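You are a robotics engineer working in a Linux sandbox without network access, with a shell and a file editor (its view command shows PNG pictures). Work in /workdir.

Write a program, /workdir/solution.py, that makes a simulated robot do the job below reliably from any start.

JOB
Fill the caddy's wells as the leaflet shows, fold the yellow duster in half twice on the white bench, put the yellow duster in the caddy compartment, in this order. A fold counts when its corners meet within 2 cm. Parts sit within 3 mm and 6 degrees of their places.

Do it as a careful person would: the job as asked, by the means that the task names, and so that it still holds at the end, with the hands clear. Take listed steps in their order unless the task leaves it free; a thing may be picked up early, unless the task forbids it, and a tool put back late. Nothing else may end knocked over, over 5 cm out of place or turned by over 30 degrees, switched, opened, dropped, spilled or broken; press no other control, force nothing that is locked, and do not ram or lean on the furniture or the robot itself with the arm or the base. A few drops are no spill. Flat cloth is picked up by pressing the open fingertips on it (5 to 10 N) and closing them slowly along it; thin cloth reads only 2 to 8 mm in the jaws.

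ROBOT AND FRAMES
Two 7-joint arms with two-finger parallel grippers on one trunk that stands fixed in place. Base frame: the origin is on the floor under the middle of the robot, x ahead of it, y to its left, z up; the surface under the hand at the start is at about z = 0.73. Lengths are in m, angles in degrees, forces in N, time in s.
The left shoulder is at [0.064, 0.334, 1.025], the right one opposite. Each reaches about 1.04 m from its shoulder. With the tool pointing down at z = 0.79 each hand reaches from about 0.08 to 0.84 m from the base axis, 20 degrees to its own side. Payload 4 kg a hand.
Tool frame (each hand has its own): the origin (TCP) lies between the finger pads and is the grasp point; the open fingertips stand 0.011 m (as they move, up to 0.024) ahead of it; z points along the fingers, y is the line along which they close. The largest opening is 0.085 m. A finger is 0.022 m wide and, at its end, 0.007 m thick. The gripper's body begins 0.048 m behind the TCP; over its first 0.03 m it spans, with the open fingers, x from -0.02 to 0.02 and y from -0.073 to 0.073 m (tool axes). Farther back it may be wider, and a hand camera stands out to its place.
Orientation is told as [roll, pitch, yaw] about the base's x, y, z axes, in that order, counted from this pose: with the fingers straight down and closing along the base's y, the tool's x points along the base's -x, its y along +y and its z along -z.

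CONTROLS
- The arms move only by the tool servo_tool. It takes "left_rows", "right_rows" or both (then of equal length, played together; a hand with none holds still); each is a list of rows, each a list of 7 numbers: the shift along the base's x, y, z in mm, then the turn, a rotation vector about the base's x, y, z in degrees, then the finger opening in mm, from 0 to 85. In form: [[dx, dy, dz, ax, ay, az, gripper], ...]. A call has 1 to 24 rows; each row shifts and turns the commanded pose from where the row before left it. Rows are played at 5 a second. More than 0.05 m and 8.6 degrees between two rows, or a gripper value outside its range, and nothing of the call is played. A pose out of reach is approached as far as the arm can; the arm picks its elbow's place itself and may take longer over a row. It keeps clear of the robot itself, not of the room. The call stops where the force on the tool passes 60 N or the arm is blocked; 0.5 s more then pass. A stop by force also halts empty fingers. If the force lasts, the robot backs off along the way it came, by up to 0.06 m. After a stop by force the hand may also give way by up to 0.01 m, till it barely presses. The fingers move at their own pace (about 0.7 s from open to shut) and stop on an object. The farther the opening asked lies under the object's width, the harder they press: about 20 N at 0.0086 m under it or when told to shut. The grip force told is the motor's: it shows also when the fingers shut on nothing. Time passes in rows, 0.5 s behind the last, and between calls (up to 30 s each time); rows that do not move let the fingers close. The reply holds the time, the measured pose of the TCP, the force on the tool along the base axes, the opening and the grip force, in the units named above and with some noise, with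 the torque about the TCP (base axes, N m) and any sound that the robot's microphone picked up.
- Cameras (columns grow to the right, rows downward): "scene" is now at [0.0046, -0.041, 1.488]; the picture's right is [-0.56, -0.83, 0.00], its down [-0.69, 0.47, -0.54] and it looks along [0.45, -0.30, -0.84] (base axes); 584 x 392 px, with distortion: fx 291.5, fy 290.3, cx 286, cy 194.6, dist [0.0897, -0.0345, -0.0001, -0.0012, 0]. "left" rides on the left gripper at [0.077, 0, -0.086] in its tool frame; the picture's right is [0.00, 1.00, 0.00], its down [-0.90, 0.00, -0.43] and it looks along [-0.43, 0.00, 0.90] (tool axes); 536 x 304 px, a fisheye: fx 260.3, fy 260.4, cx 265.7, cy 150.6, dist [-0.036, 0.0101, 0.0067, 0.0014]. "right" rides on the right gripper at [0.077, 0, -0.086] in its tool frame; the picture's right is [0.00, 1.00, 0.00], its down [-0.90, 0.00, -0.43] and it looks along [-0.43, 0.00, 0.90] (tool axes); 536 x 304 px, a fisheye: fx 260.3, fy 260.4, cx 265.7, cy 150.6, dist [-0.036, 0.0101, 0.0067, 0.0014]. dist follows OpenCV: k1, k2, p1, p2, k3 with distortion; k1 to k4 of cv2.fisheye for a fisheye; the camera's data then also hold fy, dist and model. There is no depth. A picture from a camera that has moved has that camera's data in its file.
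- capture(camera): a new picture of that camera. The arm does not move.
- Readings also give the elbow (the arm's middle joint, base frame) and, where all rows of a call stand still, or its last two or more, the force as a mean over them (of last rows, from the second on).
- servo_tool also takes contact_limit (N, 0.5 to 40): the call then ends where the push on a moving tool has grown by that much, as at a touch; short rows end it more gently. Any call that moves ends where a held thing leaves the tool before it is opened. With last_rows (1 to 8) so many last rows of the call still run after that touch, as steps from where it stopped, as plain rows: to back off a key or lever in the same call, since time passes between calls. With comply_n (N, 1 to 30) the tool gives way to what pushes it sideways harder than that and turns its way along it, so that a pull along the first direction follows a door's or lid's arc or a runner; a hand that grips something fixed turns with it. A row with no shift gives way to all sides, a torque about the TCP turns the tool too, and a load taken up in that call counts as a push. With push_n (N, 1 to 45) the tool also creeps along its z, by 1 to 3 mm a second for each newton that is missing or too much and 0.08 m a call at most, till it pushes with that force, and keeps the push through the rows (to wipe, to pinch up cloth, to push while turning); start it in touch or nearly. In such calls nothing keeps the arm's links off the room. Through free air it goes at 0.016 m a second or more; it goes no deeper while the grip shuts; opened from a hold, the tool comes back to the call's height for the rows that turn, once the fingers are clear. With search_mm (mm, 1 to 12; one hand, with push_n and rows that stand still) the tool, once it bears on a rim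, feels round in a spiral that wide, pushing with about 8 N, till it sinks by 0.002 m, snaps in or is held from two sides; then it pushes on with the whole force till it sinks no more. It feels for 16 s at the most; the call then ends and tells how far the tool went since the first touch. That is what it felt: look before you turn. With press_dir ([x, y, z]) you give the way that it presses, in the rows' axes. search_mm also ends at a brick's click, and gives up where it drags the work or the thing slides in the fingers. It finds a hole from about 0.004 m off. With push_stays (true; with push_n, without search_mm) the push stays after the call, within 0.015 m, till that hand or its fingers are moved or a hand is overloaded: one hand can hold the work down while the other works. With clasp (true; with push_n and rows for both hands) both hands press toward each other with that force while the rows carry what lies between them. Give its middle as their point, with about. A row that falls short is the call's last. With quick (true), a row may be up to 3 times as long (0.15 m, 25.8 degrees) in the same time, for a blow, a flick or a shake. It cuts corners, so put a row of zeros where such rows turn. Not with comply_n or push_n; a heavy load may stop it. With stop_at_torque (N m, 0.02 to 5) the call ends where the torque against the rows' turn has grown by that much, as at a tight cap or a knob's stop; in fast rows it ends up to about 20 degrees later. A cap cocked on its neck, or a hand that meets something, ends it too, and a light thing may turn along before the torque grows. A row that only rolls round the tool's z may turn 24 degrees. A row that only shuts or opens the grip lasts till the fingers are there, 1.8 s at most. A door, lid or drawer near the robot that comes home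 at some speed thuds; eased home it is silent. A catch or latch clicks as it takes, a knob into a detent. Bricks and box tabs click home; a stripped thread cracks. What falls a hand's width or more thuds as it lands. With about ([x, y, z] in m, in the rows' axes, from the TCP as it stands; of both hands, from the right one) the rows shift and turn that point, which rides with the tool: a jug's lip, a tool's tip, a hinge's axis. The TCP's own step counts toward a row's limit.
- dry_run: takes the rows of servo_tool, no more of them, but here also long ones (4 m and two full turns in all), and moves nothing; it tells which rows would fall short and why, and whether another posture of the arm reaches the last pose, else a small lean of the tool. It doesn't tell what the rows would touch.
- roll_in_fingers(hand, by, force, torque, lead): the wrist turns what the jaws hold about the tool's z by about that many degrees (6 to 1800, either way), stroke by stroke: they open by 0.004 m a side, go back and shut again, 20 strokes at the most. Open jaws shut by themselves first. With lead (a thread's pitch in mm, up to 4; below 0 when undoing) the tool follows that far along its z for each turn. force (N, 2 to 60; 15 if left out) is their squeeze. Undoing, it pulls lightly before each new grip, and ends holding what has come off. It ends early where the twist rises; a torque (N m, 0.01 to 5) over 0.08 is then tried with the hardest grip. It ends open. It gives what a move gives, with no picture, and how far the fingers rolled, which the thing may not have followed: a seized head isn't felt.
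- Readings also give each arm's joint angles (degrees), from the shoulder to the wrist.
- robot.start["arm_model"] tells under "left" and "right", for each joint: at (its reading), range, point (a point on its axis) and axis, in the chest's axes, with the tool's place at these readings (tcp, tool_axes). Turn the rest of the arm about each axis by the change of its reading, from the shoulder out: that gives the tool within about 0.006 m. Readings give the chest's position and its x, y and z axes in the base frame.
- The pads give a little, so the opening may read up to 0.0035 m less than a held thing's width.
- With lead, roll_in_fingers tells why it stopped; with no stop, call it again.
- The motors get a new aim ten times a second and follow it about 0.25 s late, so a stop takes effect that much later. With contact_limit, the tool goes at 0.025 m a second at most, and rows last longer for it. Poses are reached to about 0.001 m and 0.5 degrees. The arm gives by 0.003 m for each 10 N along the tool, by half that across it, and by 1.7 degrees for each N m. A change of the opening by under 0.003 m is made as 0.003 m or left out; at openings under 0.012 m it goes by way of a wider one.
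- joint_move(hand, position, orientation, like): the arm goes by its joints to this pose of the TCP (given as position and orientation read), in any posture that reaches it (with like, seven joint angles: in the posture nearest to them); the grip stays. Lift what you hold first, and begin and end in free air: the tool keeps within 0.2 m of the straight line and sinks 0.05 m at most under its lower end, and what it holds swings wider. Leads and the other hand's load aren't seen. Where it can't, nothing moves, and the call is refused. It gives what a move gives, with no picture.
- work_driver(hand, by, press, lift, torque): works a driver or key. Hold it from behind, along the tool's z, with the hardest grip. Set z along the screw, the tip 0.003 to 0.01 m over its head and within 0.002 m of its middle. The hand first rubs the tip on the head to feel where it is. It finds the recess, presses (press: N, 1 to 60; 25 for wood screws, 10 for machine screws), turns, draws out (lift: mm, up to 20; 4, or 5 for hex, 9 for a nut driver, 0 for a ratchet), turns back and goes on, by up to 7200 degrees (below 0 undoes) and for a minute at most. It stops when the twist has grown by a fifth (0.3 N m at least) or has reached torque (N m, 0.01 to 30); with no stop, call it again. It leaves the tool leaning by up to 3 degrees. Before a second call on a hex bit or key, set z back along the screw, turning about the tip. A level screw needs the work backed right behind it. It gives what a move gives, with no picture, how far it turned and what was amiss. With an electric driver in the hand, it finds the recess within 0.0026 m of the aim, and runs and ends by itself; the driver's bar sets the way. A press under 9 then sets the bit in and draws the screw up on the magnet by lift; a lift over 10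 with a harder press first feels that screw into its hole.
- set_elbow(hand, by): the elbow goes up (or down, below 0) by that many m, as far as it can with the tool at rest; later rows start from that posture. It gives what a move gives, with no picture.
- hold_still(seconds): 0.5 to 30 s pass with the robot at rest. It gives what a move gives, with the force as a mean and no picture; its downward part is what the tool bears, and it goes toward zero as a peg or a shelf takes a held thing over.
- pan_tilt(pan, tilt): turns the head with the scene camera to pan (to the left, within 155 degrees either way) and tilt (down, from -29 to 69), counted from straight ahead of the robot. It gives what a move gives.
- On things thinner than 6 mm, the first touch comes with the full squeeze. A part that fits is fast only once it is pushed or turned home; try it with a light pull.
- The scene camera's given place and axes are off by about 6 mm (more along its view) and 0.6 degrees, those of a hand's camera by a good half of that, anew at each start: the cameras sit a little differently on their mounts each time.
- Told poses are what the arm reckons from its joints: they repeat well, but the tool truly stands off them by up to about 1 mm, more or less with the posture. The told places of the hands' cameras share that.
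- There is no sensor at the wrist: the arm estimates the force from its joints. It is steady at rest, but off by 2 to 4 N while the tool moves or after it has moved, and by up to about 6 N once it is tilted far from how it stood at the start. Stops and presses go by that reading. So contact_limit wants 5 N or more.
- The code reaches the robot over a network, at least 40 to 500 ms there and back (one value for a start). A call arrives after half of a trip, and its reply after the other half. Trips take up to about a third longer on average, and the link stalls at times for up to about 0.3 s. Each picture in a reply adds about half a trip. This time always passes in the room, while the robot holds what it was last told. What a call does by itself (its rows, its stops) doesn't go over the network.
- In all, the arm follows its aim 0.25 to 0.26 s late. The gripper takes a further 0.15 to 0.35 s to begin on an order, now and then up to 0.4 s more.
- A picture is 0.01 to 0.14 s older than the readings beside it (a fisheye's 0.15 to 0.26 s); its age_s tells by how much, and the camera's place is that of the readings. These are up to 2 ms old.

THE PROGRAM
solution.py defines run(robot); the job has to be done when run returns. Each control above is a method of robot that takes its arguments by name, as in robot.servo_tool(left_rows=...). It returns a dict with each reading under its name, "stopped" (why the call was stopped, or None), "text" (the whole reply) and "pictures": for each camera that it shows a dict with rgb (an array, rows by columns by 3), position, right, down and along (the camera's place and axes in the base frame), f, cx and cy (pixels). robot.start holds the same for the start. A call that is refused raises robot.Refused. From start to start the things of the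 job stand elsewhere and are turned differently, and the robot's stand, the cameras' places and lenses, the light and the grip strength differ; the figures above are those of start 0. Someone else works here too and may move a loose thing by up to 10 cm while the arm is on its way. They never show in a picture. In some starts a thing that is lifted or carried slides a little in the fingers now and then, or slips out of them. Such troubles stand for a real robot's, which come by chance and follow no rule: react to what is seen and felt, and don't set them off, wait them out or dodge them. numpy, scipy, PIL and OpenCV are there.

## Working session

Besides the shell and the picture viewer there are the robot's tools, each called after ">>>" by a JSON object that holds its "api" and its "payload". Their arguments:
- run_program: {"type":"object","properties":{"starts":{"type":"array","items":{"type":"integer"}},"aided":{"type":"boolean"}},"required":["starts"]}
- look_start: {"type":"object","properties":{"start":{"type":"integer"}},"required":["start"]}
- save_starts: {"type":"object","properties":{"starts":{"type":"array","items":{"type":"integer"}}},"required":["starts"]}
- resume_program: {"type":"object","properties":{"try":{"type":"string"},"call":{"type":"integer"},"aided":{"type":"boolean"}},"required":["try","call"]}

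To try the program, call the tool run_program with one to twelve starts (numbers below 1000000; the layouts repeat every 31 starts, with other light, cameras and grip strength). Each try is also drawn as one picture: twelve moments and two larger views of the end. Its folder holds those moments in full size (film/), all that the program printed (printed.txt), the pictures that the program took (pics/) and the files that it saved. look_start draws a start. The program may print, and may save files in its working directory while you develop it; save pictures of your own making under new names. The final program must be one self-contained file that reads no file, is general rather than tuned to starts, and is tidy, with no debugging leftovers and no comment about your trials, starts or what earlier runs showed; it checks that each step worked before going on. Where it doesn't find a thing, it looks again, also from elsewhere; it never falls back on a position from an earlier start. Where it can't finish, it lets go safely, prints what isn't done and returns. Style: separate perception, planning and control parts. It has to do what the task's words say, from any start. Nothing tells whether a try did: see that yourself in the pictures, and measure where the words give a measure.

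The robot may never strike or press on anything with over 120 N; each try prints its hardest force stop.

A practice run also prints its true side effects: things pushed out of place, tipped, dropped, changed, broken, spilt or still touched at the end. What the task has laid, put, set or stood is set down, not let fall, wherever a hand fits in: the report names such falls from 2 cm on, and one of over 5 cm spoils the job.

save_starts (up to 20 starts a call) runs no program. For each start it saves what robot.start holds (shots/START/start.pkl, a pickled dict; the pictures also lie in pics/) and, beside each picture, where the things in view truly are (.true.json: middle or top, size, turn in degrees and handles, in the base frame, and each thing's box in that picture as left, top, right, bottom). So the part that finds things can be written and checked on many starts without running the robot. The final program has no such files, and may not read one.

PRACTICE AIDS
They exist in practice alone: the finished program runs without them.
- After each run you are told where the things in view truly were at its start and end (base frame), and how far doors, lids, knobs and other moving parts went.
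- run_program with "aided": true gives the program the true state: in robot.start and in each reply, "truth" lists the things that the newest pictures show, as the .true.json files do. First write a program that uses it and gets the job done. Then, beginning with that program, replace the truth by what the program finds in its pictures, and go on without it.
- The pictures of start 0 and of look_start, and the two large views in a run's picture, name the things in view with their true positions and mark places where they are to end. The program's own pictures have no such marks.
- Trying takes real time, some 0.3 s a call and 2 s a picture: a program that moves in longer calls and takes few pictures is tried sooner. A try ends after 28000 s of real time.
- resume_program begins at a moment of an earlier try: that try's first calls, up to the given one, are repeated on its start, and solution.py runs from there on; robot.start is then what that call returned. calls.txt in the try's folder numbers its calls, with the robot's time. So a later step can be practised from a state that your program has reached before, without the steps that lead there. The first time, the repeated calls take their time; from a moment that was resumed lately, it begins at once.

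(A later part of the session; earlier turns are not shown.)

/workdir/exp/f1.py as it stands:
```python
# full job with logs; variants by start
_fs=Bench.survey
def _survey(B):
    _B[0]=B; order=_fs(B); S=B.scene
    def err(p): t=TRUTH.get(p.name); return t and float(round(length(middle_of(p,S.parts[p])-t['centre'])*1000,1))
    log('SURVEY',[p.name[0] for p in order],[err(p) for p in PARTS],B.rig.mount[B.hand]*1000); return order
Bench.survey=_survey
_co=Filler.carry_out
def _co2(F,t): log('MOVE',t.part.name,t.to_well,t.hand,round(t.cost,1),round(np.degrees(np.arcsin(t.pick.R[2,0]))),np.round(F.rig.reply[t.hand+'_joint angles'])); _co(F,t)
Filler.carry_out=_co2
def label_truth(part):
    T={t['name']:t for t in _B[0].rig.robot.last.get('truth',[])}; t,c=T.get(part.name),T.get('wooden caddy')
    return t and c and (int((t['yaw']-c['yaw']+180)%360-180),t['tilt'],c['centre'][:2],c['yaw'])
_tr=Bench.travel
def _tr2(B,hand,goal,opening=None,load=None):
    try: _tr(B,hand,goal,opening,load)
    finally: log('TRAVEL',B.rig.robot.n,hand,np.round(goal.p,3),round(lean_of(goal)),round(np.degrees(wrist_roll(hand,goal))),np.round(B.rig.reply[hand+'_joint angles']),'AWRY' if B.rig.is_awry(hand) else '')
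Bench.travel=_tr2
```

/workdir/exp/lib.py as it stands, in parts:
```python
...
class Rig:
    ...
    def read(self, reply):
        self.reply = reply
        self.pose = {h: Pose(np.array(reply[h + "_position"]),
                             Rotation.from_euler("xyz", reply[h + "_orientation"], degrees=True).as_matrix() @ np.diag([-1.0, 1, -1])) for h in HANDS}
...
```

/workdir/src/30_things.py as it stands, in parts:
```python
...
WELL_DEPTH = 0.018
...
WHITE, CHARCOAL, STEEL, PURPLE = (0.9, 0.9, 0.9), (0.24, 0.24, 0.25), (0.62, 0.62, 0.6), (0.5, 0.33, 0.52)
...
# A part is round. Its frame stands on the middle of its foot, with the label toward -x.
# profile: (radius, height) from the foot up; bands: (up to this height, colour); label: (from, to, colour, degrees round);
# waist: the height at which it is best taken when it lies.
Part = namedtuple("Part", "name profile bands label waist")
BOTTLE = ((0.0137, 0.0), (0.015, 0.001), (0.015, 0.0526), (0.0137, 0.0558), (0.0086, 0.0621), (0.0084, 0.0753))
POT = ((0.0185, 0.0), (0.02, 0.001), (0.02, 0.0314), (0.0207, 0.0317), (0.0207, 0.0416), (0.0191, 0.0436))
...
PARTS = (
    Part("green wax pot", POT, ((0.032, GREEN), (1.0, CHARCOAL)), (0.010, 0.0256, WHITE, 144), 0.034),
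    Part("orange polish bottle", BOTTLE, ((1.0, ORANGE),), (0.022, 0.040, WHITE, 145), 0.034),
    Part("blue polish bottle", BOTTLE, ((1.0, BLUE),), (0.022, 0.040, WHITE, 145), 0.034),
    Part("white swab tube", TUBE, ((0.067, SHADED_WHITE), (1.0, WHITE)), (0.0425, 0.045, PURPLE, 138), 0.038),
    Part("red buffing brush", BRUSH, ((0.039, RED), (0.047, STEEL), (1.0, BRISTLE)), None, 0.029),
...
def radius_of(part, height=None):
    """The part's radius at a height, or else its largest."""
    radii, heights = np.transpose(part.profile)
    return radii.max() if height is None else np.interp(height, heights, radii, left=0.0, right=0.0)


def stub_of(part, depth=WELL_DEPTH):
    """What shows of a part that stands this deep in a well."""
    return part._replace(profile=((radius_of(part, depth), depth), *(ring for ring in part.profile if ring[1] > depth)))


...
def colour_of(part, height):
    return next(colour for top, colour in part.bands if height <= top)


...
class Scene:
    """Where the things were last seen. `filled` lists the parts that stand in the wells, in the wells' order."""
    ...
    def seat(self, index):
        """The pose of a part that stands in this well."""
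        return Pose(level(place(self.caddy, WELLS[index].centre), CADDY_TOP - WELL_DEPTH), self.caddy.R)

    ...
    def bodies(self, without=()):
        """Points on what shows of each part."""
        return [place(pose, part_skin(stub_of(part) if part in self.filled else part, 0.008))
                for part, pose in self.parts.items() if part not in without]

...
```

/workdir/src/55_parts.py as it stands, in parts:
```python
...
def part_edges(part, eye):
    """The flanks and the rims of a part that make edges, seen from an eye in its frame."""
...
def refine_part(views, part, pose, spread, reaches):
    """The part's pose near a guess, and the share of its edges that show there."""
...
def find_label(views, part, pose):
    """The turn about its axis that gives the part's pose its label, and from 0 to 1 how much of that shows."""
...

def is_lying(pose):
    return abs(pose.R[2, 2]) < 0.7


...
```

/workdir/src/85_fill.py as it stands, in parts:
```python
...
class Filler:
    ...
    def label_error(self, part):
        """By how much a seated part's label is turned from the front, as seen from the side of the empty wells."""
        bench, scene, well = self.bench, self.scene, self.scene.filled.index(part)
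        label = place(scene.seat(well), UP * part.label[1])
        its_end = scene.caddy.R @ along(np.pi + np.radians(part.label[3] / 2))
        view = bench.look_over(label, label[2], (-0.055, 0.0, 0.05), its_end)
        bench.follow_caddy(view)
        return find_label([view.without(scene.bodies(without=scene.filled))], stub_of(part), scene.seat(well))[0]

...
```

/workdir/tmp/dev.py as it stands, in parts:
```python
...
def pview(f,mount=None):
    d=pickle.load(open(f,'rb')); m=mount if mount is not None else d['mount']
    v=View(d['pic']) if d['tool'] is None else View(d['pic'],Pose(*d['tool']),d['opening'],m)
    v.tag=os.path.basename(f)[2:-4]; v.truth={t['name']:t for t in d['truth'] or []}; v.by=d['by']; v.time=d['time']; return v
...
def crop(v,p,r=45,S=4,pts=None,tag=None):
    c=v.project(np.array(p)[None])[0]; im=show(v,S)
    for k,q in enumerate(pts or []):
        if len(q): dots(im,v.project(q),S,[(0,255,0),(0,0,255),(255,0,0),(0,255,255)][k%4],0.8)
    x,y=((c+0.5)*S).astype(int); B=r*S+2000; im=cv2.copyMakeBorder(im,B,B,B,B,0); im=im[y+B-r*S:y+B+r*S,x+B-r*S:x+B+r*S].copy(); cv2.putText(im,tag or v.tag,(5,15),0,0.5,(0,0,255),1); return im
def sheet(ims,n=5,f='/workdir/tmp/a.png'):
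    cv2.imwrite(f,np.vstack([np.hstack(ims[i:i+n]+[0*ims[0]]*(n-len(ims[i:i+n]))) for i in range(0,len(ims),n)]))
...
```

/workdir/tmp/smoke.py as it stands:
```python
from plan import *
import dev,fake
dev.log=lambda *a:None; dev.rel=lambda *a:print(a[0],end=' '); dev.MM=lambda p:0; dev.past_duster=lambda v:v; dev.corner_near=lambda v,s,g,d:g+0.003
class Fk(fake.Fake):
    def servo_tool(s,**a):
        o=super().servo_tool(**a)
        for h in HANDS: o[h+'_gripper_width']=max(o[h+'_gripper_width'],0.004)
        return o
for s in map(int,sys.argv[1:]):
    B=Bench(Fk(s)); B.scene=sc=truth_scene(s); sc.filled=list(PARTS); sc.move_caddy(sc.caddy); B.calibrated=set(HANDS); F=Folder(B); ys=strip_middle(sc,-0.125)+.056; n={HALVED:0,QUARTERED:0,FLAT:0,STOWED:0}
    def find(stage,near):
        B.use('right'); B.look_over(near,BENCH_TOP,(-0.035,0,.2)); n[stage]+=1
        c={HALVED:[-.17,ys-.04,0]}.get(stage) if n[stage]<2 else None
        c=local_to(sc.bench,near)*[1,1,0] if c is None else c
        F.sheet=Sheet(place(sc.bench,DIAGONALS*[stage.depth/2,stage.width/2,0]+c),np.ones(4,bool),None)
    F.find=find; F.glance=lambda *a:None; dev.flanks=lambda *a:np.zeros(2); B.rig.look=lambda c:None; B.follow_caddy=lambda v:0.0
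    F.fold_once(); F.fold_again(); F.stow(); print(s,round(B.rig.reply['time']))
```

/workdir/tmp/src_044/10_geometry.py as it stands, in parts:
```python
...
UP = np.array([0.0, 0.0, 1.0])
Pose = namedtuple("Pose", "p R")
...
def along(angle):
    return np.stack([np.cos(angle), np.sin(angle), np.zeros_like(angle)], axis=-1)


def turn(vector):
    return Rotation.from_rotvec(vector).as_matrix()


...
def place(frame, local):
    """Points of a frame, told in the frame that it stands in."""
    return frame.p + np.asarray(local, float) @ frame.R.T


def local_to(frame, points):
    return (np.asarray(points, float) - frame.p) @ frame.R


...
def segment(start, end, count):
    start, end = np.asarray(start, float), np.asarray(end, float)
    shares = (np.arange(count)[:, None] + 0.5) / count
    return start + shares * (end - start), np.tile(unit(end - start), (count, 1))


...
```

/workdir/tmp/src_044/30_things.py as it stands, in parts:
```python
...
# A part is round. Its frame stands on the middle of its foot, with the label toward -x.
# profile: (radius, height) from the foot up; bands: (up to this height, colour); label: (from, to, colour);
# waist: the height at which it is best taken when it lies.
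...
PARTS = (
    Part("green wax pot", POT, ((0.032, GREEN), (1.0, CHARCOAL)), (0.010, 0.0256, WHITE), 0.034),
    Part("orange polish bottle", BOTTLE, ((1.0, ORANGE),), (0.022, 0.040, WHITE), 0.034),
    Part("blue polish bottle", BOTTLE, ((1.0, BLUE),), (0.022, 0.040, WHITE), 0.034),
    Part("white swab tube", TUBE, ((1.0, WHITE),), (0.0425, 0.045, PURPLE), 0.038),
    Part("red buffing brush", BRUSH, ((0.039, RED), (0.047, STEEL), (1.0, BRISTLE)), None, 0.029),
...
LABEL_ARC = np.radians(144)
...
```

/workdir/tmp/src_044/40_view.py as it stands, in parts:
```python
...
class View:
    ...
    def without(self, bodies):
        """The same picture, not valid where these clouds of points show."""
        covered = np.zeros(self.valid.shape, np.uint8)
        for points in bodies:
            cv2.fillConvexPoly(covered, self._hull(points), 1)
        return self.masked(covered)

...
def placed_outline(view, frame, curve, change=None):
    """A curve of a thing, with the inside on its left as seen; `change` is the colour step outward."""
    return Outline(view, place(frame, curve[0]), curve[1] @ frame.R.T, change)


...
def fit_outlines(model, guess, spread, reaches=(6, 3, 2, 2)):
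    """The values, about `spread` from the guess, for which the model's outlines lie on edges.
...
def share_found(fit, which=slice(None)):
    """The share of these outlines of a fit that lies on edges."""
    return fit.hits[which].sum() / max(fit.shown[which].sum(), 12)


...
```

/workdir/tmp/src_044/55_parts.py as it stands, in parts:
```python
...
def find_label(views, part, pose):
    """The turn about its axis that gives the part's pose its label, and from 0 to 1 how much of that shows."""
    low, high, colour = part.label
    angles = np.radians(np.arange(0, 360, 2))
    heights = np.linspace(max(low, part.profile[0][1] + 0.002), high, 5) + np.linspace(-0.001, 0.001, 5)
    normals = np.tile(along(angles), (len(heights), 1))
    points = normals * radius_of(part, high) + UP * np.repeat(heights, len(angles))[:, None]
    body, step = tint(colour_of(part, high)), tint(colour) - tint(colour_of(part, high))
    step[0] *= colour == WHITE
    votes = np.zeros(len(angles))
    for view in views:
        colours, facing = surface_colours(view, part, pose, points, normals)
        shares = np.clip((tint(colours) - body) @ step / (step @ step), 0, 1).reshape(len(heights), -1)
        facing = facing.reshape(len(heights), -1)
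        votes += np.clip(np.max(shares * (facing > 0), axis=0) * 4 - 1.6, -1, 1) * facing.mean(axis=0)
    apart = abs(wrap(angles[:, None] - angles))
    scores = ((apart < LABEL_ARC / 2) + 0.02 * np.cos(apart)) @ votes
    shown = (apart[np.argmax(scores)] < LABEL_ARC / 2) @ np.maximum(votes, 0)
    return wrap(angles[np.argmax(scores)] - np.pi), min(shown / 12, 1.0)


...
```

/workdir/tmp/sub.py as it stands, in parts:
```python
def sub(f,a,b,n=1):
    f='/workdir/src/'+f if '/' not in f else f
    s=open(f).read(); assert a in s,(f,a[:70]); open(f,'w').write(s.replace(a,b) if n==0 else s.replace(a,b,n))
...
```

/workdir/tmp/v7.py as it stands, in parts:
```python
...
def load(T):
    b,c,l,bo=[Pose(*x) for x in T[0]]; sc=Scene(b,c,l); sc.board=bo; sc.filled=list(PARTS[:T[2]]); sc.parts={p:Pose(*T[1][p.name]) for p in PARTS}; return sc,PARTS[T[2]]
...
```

```bash
cd /workdir && cat > tmp/l1.py <<'E'
from plan import *
O=[o for o in pickle.load(open('tmp/labels.pkl','rb')) if abs(o['tru'])<25]
res=[];ims=[]
for o in O:
    v=pview(o['f']).without(o['others']); part=PARTS[o['k']]; sc=Scene(None,Pose(*o['caddy']),None); seat=sc.seat(o['k']); st=stub_of(part)
    a0=np.degrees(find_label([v],st,seat)[0])
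    pose,share=refine_part([v],st,seat,(0.001,0.001,0.0004,0.004,0.004,1e-4),(4,3,2,2))
    a1=np.degrees(find_label([v],st,pose)[0])
    res.append((o['k'],o['tru'],o['meas'],a0,a1,share))
    if abs(a1-o['tru'])>3.5 or abs(a0-o['tru'])>4.5:
        low,high,_,arc=part.label
        pts=[place(pose,[along(np.pi+np.radians(o['tru']+arc/2))*radius_of(part,high)+UP*z for z in (low,high)])]+[place(pose,c[0]) for c in part_edges(st,local_to(pose,v.camera.p))]
        ims.append(crop(v,place(pose,UP*high),50,3,pts,'%d t%d a0 %d a1 %d'%(o['s'],o['tru'],round(a0),round(a1))))
res=np.array(res)
for k in range(4):
    r=res[res[:,0]==k]
    for c in (2,3,4):
        e=r[:,c]-r[:,1]; print(k,c,len(e),e.mean().round(1),e.std().round(1),abs(e).max().round(1),end=' | ')
    print(r[:,5].min())
sheet(ims[:20],5)
E
time python3 tmp/l1.py
```

```text
0 2 46 -0.8 1.7 5.0 | 0 3 46 -0.8 1.7 5.0 | 0 4 46 -0.6 1.2 4.0 | 0.5777777777777777
1 2 46 0.2 2.1 5.0 | 1 3 46 -0.6 2.0 6.0 | 1 4 46 -1.0 0.8 2.0 | 0.6277372262773723
2 2 40 0.0 1.9 4.0 | 2 3 40 -0.6 1.6 4.0 | 2 4 40 -1.4 0.8 3.0 | 0.627906976744186
3 2 40 -1.0 2.6 6.0 | 3 3 40 -0.4 2.2 4.0 | 3 4 40 -0.9 1.1 3.0 | 0.6115702479338843
real	0m10.328s
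user	0m9.955s
sys	0m0.505s
```

View /workdir/tmp/a.png

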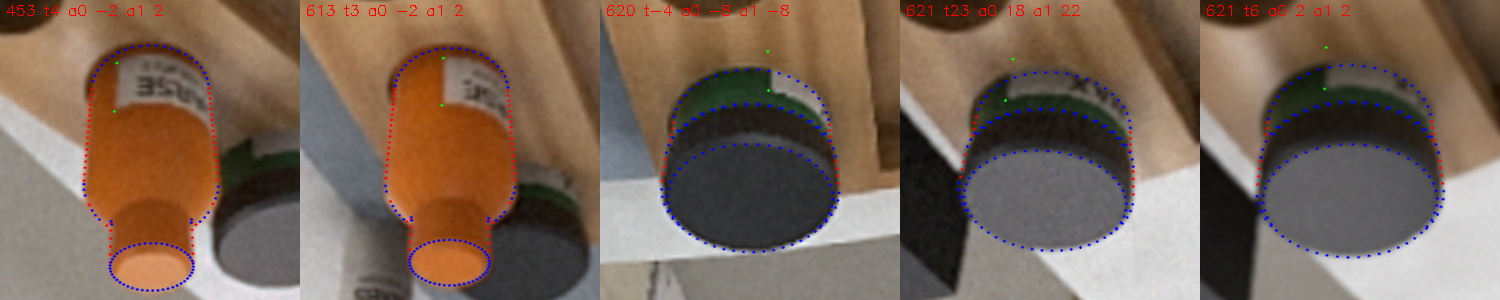

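```bash
cd /workdir && cat > tmp/l2.py <<'E'
from plan import *
O=[o for o in pickle.load(open('tmp/labels.pkl','rb')) if abs(o['tru'])<25]
def label_turn(view, part, seat):
    stub = stub_of(part)
    pose, _ = refine_part([view], stub, seat, (0.001, 0.001, 0.0004, 0.004, 0.004, 1e-4), (4, 3, 2, 2))
    angle, _ = find_label([view], stub, pose)
    low, high, colour, arc = part.label
    end = radius_of(part, high) * along(np.pi + np.radians(arc / 2))
    edge = segment(end + UP * (max(low, WELL_DEPTH) + 0.001), end + UP * (high - 0.001), 6)
    change = np.subtract(colour_of(part, high), colour)
    def model(v):
        return [placed_outline(view, Pose(pose.p, pose.R @ turn(UP * v[0])), edge, SG*change)]
    fit=fit_outlines(model, [angle], [0.05], (4, 2))
    return angle,fit.values[0],share_found(fit)
for SG in (1,-1):
  res=[]
  for o in O:
    v=pview(o['f']).without(o['others']); part=PARTS[o['k']]; sc=Scene(None,Pose(*o['caddy']),None); seat=sc.seat(o['k'])
    a,b,sh=label_turn(v,part,seat)
    res.append((o['k'],o['tru'],np.degrees(a),np.degrees(b),sh))
  res=np.array(res)
  for k in range(4):
    r=res[res[:,0]==k]
    for c in (2,3):
        e=r[:,c]-r[:,1]; print(k,c,len(e),e.mean().round(1),e.std().round(1),e.min().round(1),e.max().round(1),end=' | ')
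    print(r[:,4].min(),r[:,4].mean())
E
time python3 tmp/l2.py; grep -n "def segment" -A6 src/10_geometry.py; grep -n "def twists" -A32 src/72_grasp.py
```

```text
0 2 46 -0.6 1.2 -4.0 1.0 | 0 3 46 -2.1 0.5 -3.3 -0.6 | 0.5 0.5
1 2 46 -1.0 0.8 -2.0 0.0 | 1 3 46 -2.7 0.5 -3.8 -1.9 | 0.5 0.5
2 2 40 -1.4 0.8 -3.0 0.0 | 2 3 40 -2.6 0.6 -3.9 -1.6 | 0.5 0.5
3 2 40 -0.9 1.1 -3.0 1.0 | 3 3 40 0.8 0.7 -1.4 2.0 | 0.0 0.4875
0 2 46 -0.6 1.2 -4.0 1.0 | 0 3 46 -0.6 1.2 -4.0 1.0 | 0.0 0.0
1 2 46 -1.0 0.8 -2.0 0.0 | 1 3 46 -1.0 0.8 -2.0 0.0 | 0.0 0.0
2 2 40 -1.4 0.8 -3.0 0.0 | 2 3 40 -1.4 0.8 -3.0 0.0 | 0.0 0.0
3 2 40 -0.9 1.1 -3.0 1.0 | 3 3 40 -0.9 1.1 -3.0 1.0 | 0.0 0.0
80:def segment(start, end, count):
81-    start, end = np.asarray(start, float), np.asarray(end, float)
82-    shares = (np.arange(count)[:, None] + 0.5) / count
83-    return start + shares * (end - start), np.tile(unit(end - start), (count, 1))
84-
85-
86-def polygon(corners, count):
176:def twists(scene, part, by, hands):
177-    """Ways to turn a part in its well by an angle, or by as much of it as its neighbours and the wrist allow."""
178-    clearance, seat, step, found = Clearance(scene, part), scene.parts[part], HEADINGS[1], []
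179-    shoulder = max(height for radius, height in part.profile if radius == radius_of(part))
180-    for group, hand in itertools.product(picks(scene, part, seat, shoulder - 0.014 - BARE_FOOT), HANDS):
181-        hold = hold_of(group[0], seat)
182-        costs = np.array([clearance.cost(hand, tool, hold, FINGER_PLAY) for tool in group])
183-        for first, pick in enumerate(group):
184-            worst = np.maximum.accumulate(costs[(first + np.arange(int(abs(by) / step) + 2) * int(np.sign(by))) % len(group)])
185-            steps = np.sum(worst < TIGHT) - 1
186-            if steps > 0 and lean_of(pick) < 21:
187-                angle = np.clip(by, -steps * step, steps * step)
188-                cost = worst[steps] + 3.0 * (angle != by) + 3.0 * abs(by - angle) + 0.2 * lean_of(pick) + hands.cost(hand, pick)
189-                found.append(Transfer(cost, part, True, hand, pick, Pose(pick.p, turn(UP * angle) @ pick.R)))
190-    return sorted(found, key=lambda transfer: transfer.cost)
191-
192-
193-def dearer(options, extra):
194-    return [transfer._replace(cost=transfer.cost + extra) for transfer in options if np.isfinite(extra)]
195-
196-
197-def cheapest(options):
198-    return min((transfer.cost for transfer in options), default=np.inf)
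199-
200-
201-def own_transfers(scene, part, hands):
202-    """Ways to take a part to the next well or by way of the compartment, with unusual grips only where it needs them."""
203-    clearance, pose, seat = Clearance(scene, part), scene.parts[part], scene.next_seat()
204-    later = min(best_put(clearance, into_well(clearance), hand, hold_of(group[0], seat), hands.rolls[hand])[0]
205-                for group in picks(scene, part, seat) for hand in HANDS)
206-    grips = [(extra, picks(scene, part, pose, share * height_of(part))) for extra, share in GRIP_PLACES]
207-    for extra, groups in grips + [(8.0, end_picks(scene, part, pose))]:
208-        groups = list(groups)
real	0m18.656s
user	0m18.339s
sys	0m0.500s
```

```bash
cd /workdir && grep -n "\.label" src/*.py; cat > tmp/e.py <<'E'
from sub import *
f='src/30_things.py'
sub(f,"(0.010, 0.0256, WHITE, 144)","(0.010, 0.0256, WHITE)")
s=open(f).read().replace("(0.022, 0.040, WHITE, 145)","(0.022, 0.040, WHITE)"); open(f,'w').write(s)
sub(f,"(0.0425, 0.045, PURPLE, 138)","(0.0425, 0.045, PURPLE)")
sub(f,"label: (from, to, colour, degrees round);","label: (from, to, colour);")
sub(f,"BOTTLE = (","LABEL_ARC = np.radians(140)\nBOTTLE = (")
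f='src/55_parts.py'
sub(f,"low, high, colour, arc = part.label","low, high, colour = part.label")
sub(f,"np.radians(arc / 2)","LABEL_ARC / 2")
sub(f,'''def is_lying(pose):''','''def label_turn(view, part, seat):
    """By how much the label of a part in this seat is turned from the front; closely so if its right end shows."""
    low, high, colour = part.label
    pose, _ = refine_part([view], stub_of(part), seat, (0.001, 0.001, 0.0004, 0.004, 0.004, 1e-4), (4, 3, 2, 2))
    end = radius_of(part, high) * along(np.pi + LABEL_ARC / 2)
    edge = segment(end + UP * (max(low, WELL_DEPTH) + 0.001), end + UP * (high - 0.001), 6)

    def model(v):
        return [placed_outline(view, Pose(pose.p, pose.R @ turn(UP * v[0])), edge, np.subtract(colour_of(part, high), colour))]

    return fit_outlines(model, [find_label([view], stub_of(part), pose)[0]], [0.05], (4, 2)).values[0]


def is_lying(pose):''')
f='src/85_fill.py'
sub(f,"along(np.pi + np.radians(part.label[3] / 2))","along(np.pi + LABEL_ARC / 2)")
sub(f,"return find_label([view.without(scene.bodies(without=scene.filled))], stub_of(part), scene.seat(well))[0]","return label_turn(view.without(scene.bodies(without=scene.filled)), part, scene.seat(well))")
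E
PYTHONPATH=tmp python3 tmp/e.py; cat > tmp/l2.py <<'E'
from plan import *
O=pickle.load(open('tmp/labels.pkl','rb'))
res=[]
for o in O:
    v=pview(o['f']).without(o['others']); part=PARTS[o['k']]; sc=Scene(None,Pose(*o['caddy']),None); seat=sc.seat(o['k'])
    res.append((o['k'],o['tru'],o['meas'],np.degrees(label_turn(v,part,seat))))
res=np.array(res)
for lo,hi in ((0,25),(25,70),(70,181)):
  for k in range(4):
    r=res[(res[:,0]==k)&(abs(res[:,1])>=lo)&(abs(res[:,1])<hi)]
    for c in (2,3):
        e=(r[:,c]-r[:,1]+180)%360-180; print(lo,k,c,len(e),e.mean().round(1),e.std().round(1),e.min().round(1),e.max().round(1),end=' | ')
    print()
E
python3 tmp/l2.py; cat src/90_run.py
```

```text
src/55_parts.py:68:    low, high = part.label[:2] if part.label else (1.0, 1.0)
src/55_parts.py:88:    low, high, colour, arc = part.label
src/57_duster.py:36:    groups, _ = ndimage.label(cv2.dilate(patches, np.ones((21, 21), np.uint8)))
src/85_fill.py:26:            if part.label and not self.face_label(part):
src/85_fill.py:245:        label = place(scene.seat(well), UP * part.label[1])
src/85_fill.py:246:        its_end = scene.caddy.R @ along(np.pi + np.radians(part.label[3] / 2))
src/85_fill.py:255:                error = self.label_error(part)
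0 0 2 46 -0.8 1.7 -5.0 3.0 | 0 0 3 46 -0.1 0.5 -1.3 1.4 | 
0 1 2 46 0.2 2.1 -5.0 4.0 | 0 1 3 46 0.6 0.8 -0.8 2.5 | 
0 2 2 40 0.0 1.9 -3.0 4.0 | 0 2 3 40 0.4 0.9 -1.1 4.0 | 
0 3 2 40 -1.0 2.6 -6.0 3.0 | 0 3 3 40 0.2 0.6 -1.0 1.2 | 
25 0 2 5 1.0 1.1 -1.0 2.0 | 25 0 3 5 2.0 1.0 0.4 3.1 | 
25 1 2 17 -3.2 13.6 -33.0 10.0 | 25 1 3 17 -5.2 16.4 -41.5 9.9 | 
25 2 2 18 0.2 10.0 -37.0 14.0 | 25 2 3 18 0.7 9.1 -34.9 11.9 | 
25 3 2 20 -8.0 22.3 -65.0 22.0 | 25 3 3 20 -9.3 21.0 -64.9 16.0 | 
70 0 2 19 -0.4 16.3 -46.0 23.0 | 70 0 3 19 -1.3 16.4 -46.0 23.0 | 
70 1 2 20 -0.8 9.7 -23.0 23.0 | 70 1 3 20 -2.8 9.7 -24.9 23.0 | 
70 2 2 10 6.7 21.1 -30.0 46.0 | 70 2 3 10 0.3 16.8 -30.0 43.0 | 
70 3 2 16 9.9 10.9 -6.0 34.0 | 70 3 3 16 4.5 12.7 -15.9 34.1 | 
# --------------------------------------------------------------------------------------
# The job
# --------------------------------------------------------------------------------------

STEPS = ("fill the caddy's wells", "fold the duster in half", "fold it in half again", "put it in the compartment")


def worked(step, *arguments):
    """Does a step and tells whether it worked; if it didn't, prints why."""
    try:
        step(*arguments)
    except Exception as trouble:
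        log('EXC', _tb.format_exc()[-700:].replace('\n', ' | '))
        print(f"Stopped: {trouble}")
        return False
    return True


def run(robot):
    bench, undone = Bench(robot), list(STEPS)
    if worked(bench.find_scene):
        filler, folder = Filler(bench), Folder(bench)
        for step in (filler.fill_all, folder.fold_once, folder.fold_again, folder.stow):
            if not worked(step):
                break
            undone.pop(0)
        worked(filler.get_rid)
        worked(folder.let_go)
        if not undone and not worked(filler.check_all):
            undone.append(STEPS[0])
        for hand in HANDS:
            worked(bench.park, hand)
    print("Not done: " + "; ".join(undone) if undone else "Done.")
```

```bash
cd /workdir && cat > tmp/l3.py <<'E'
from plan import *
O=[o for o in pickle.load(open('tmp/labels.pkl','rb')) if abs(o['tru'])<25]
ims=[]
for o in O:
    v=pview(o['f']).without(o['others']); part=PARTS[o['k']]; sc=Scene(None,Pose(*o['caddy']),None); seat=sc.seat(o['k'])
    a=np.degrees(label_turn(v,part,seat)); st=stub_of(part)
    if abs(a-o['tru'])>1.7:
        pose,share=refine_part([v],st,seat,(0.001,0.001,0.0004,0.004,0.004,1e-4),(4,3,2,2)); a1=np.degrees(find_label([v],st,pose)[0])
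        low,high,_=part.label
        pts=[place(pose,[along(np.pi+np.radians(a+70))*radius_of(part,high)+UP*z for z in (low,high)])]+[place(pose,c[0]) for c in part_edges(st,local_to(pose,v.camera.p))]
        ims.append(crop(v,place(pose,UP*high),40,4,pts,'%d t%d c%d a %.1f'%(o['s'],o['tru'],round(a1),a)))
sheet(ims[:20],4)
E
python3 tmp/l3.py
```

```text
(no output)
```

View /workdir/tmp/a.png

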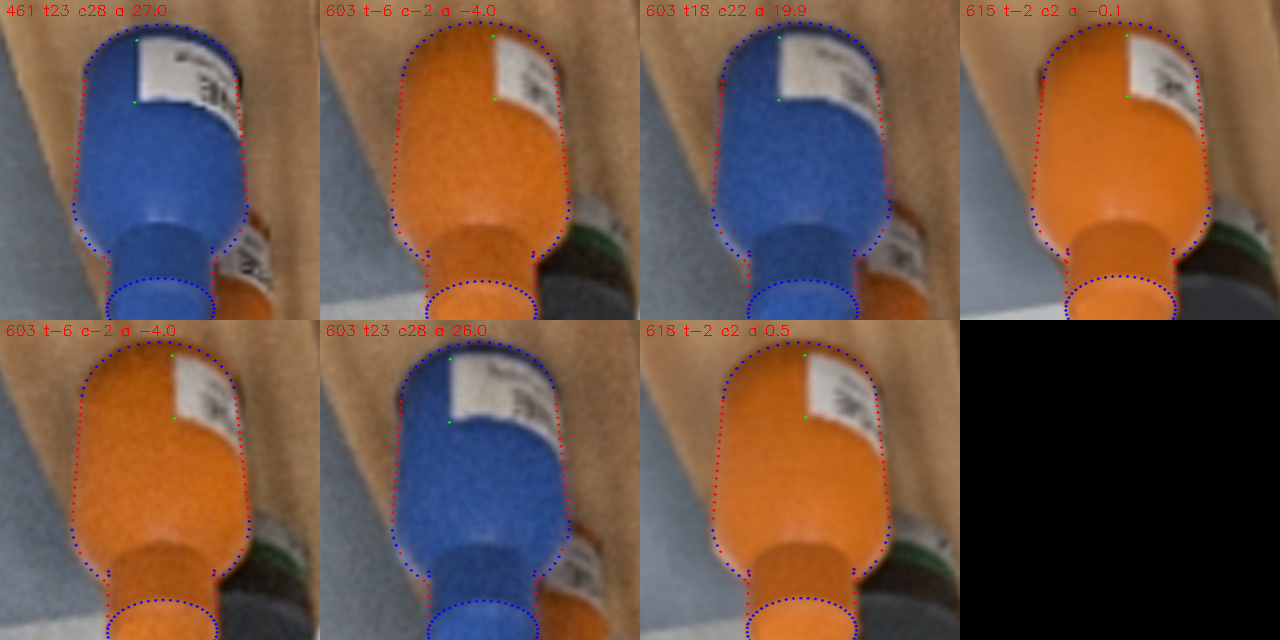

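```bash
cd /workdir && cat > tmp/e.py <<'E'
from sub import *
sub('src/55_parts.py',"[0.05], (4, 2))","[0.12], (7, 4, 2))")
E
PYTHONPATH=tmp python3 tmp/e.py; python3 tmp/l2.py | head -4; ./build.sh exp/dbg.py exp/cl.py exp/f1.py; python3 tmp/smoke.py 0 14 | tail -5
```

```text
0 0 2 46 -0.8 1.7 -5.0 3.0 | 0 0 3 46 -0.2 0.5 -1.4 1.3 | 
0 1 2 46 0.2 2.1 -5.0 4.0 | 0 1 3 46 -0.4 0.5 -1.5 0.4 | 
0 2 2 40 0.0 1.9 -3.0 4.0 | 0 2 3 40 -0.2 0.6 -1.5 0.9 | 
0 3 2 40 -1.0 2.6 -6.0 3.0 | 0 3 3 40 0.4 0.6 -0.8 1.8 | 
2881 solution.py
dragged flat pinched fold1 swung dragged low clamped arch laid2 fold2 twisted low clamped hang3 laid end 0 197
dragged flat pinched fold1 swung dragged low clamped arch laid2 fold2 twisted low clamped hang3 laid end 14 192
```

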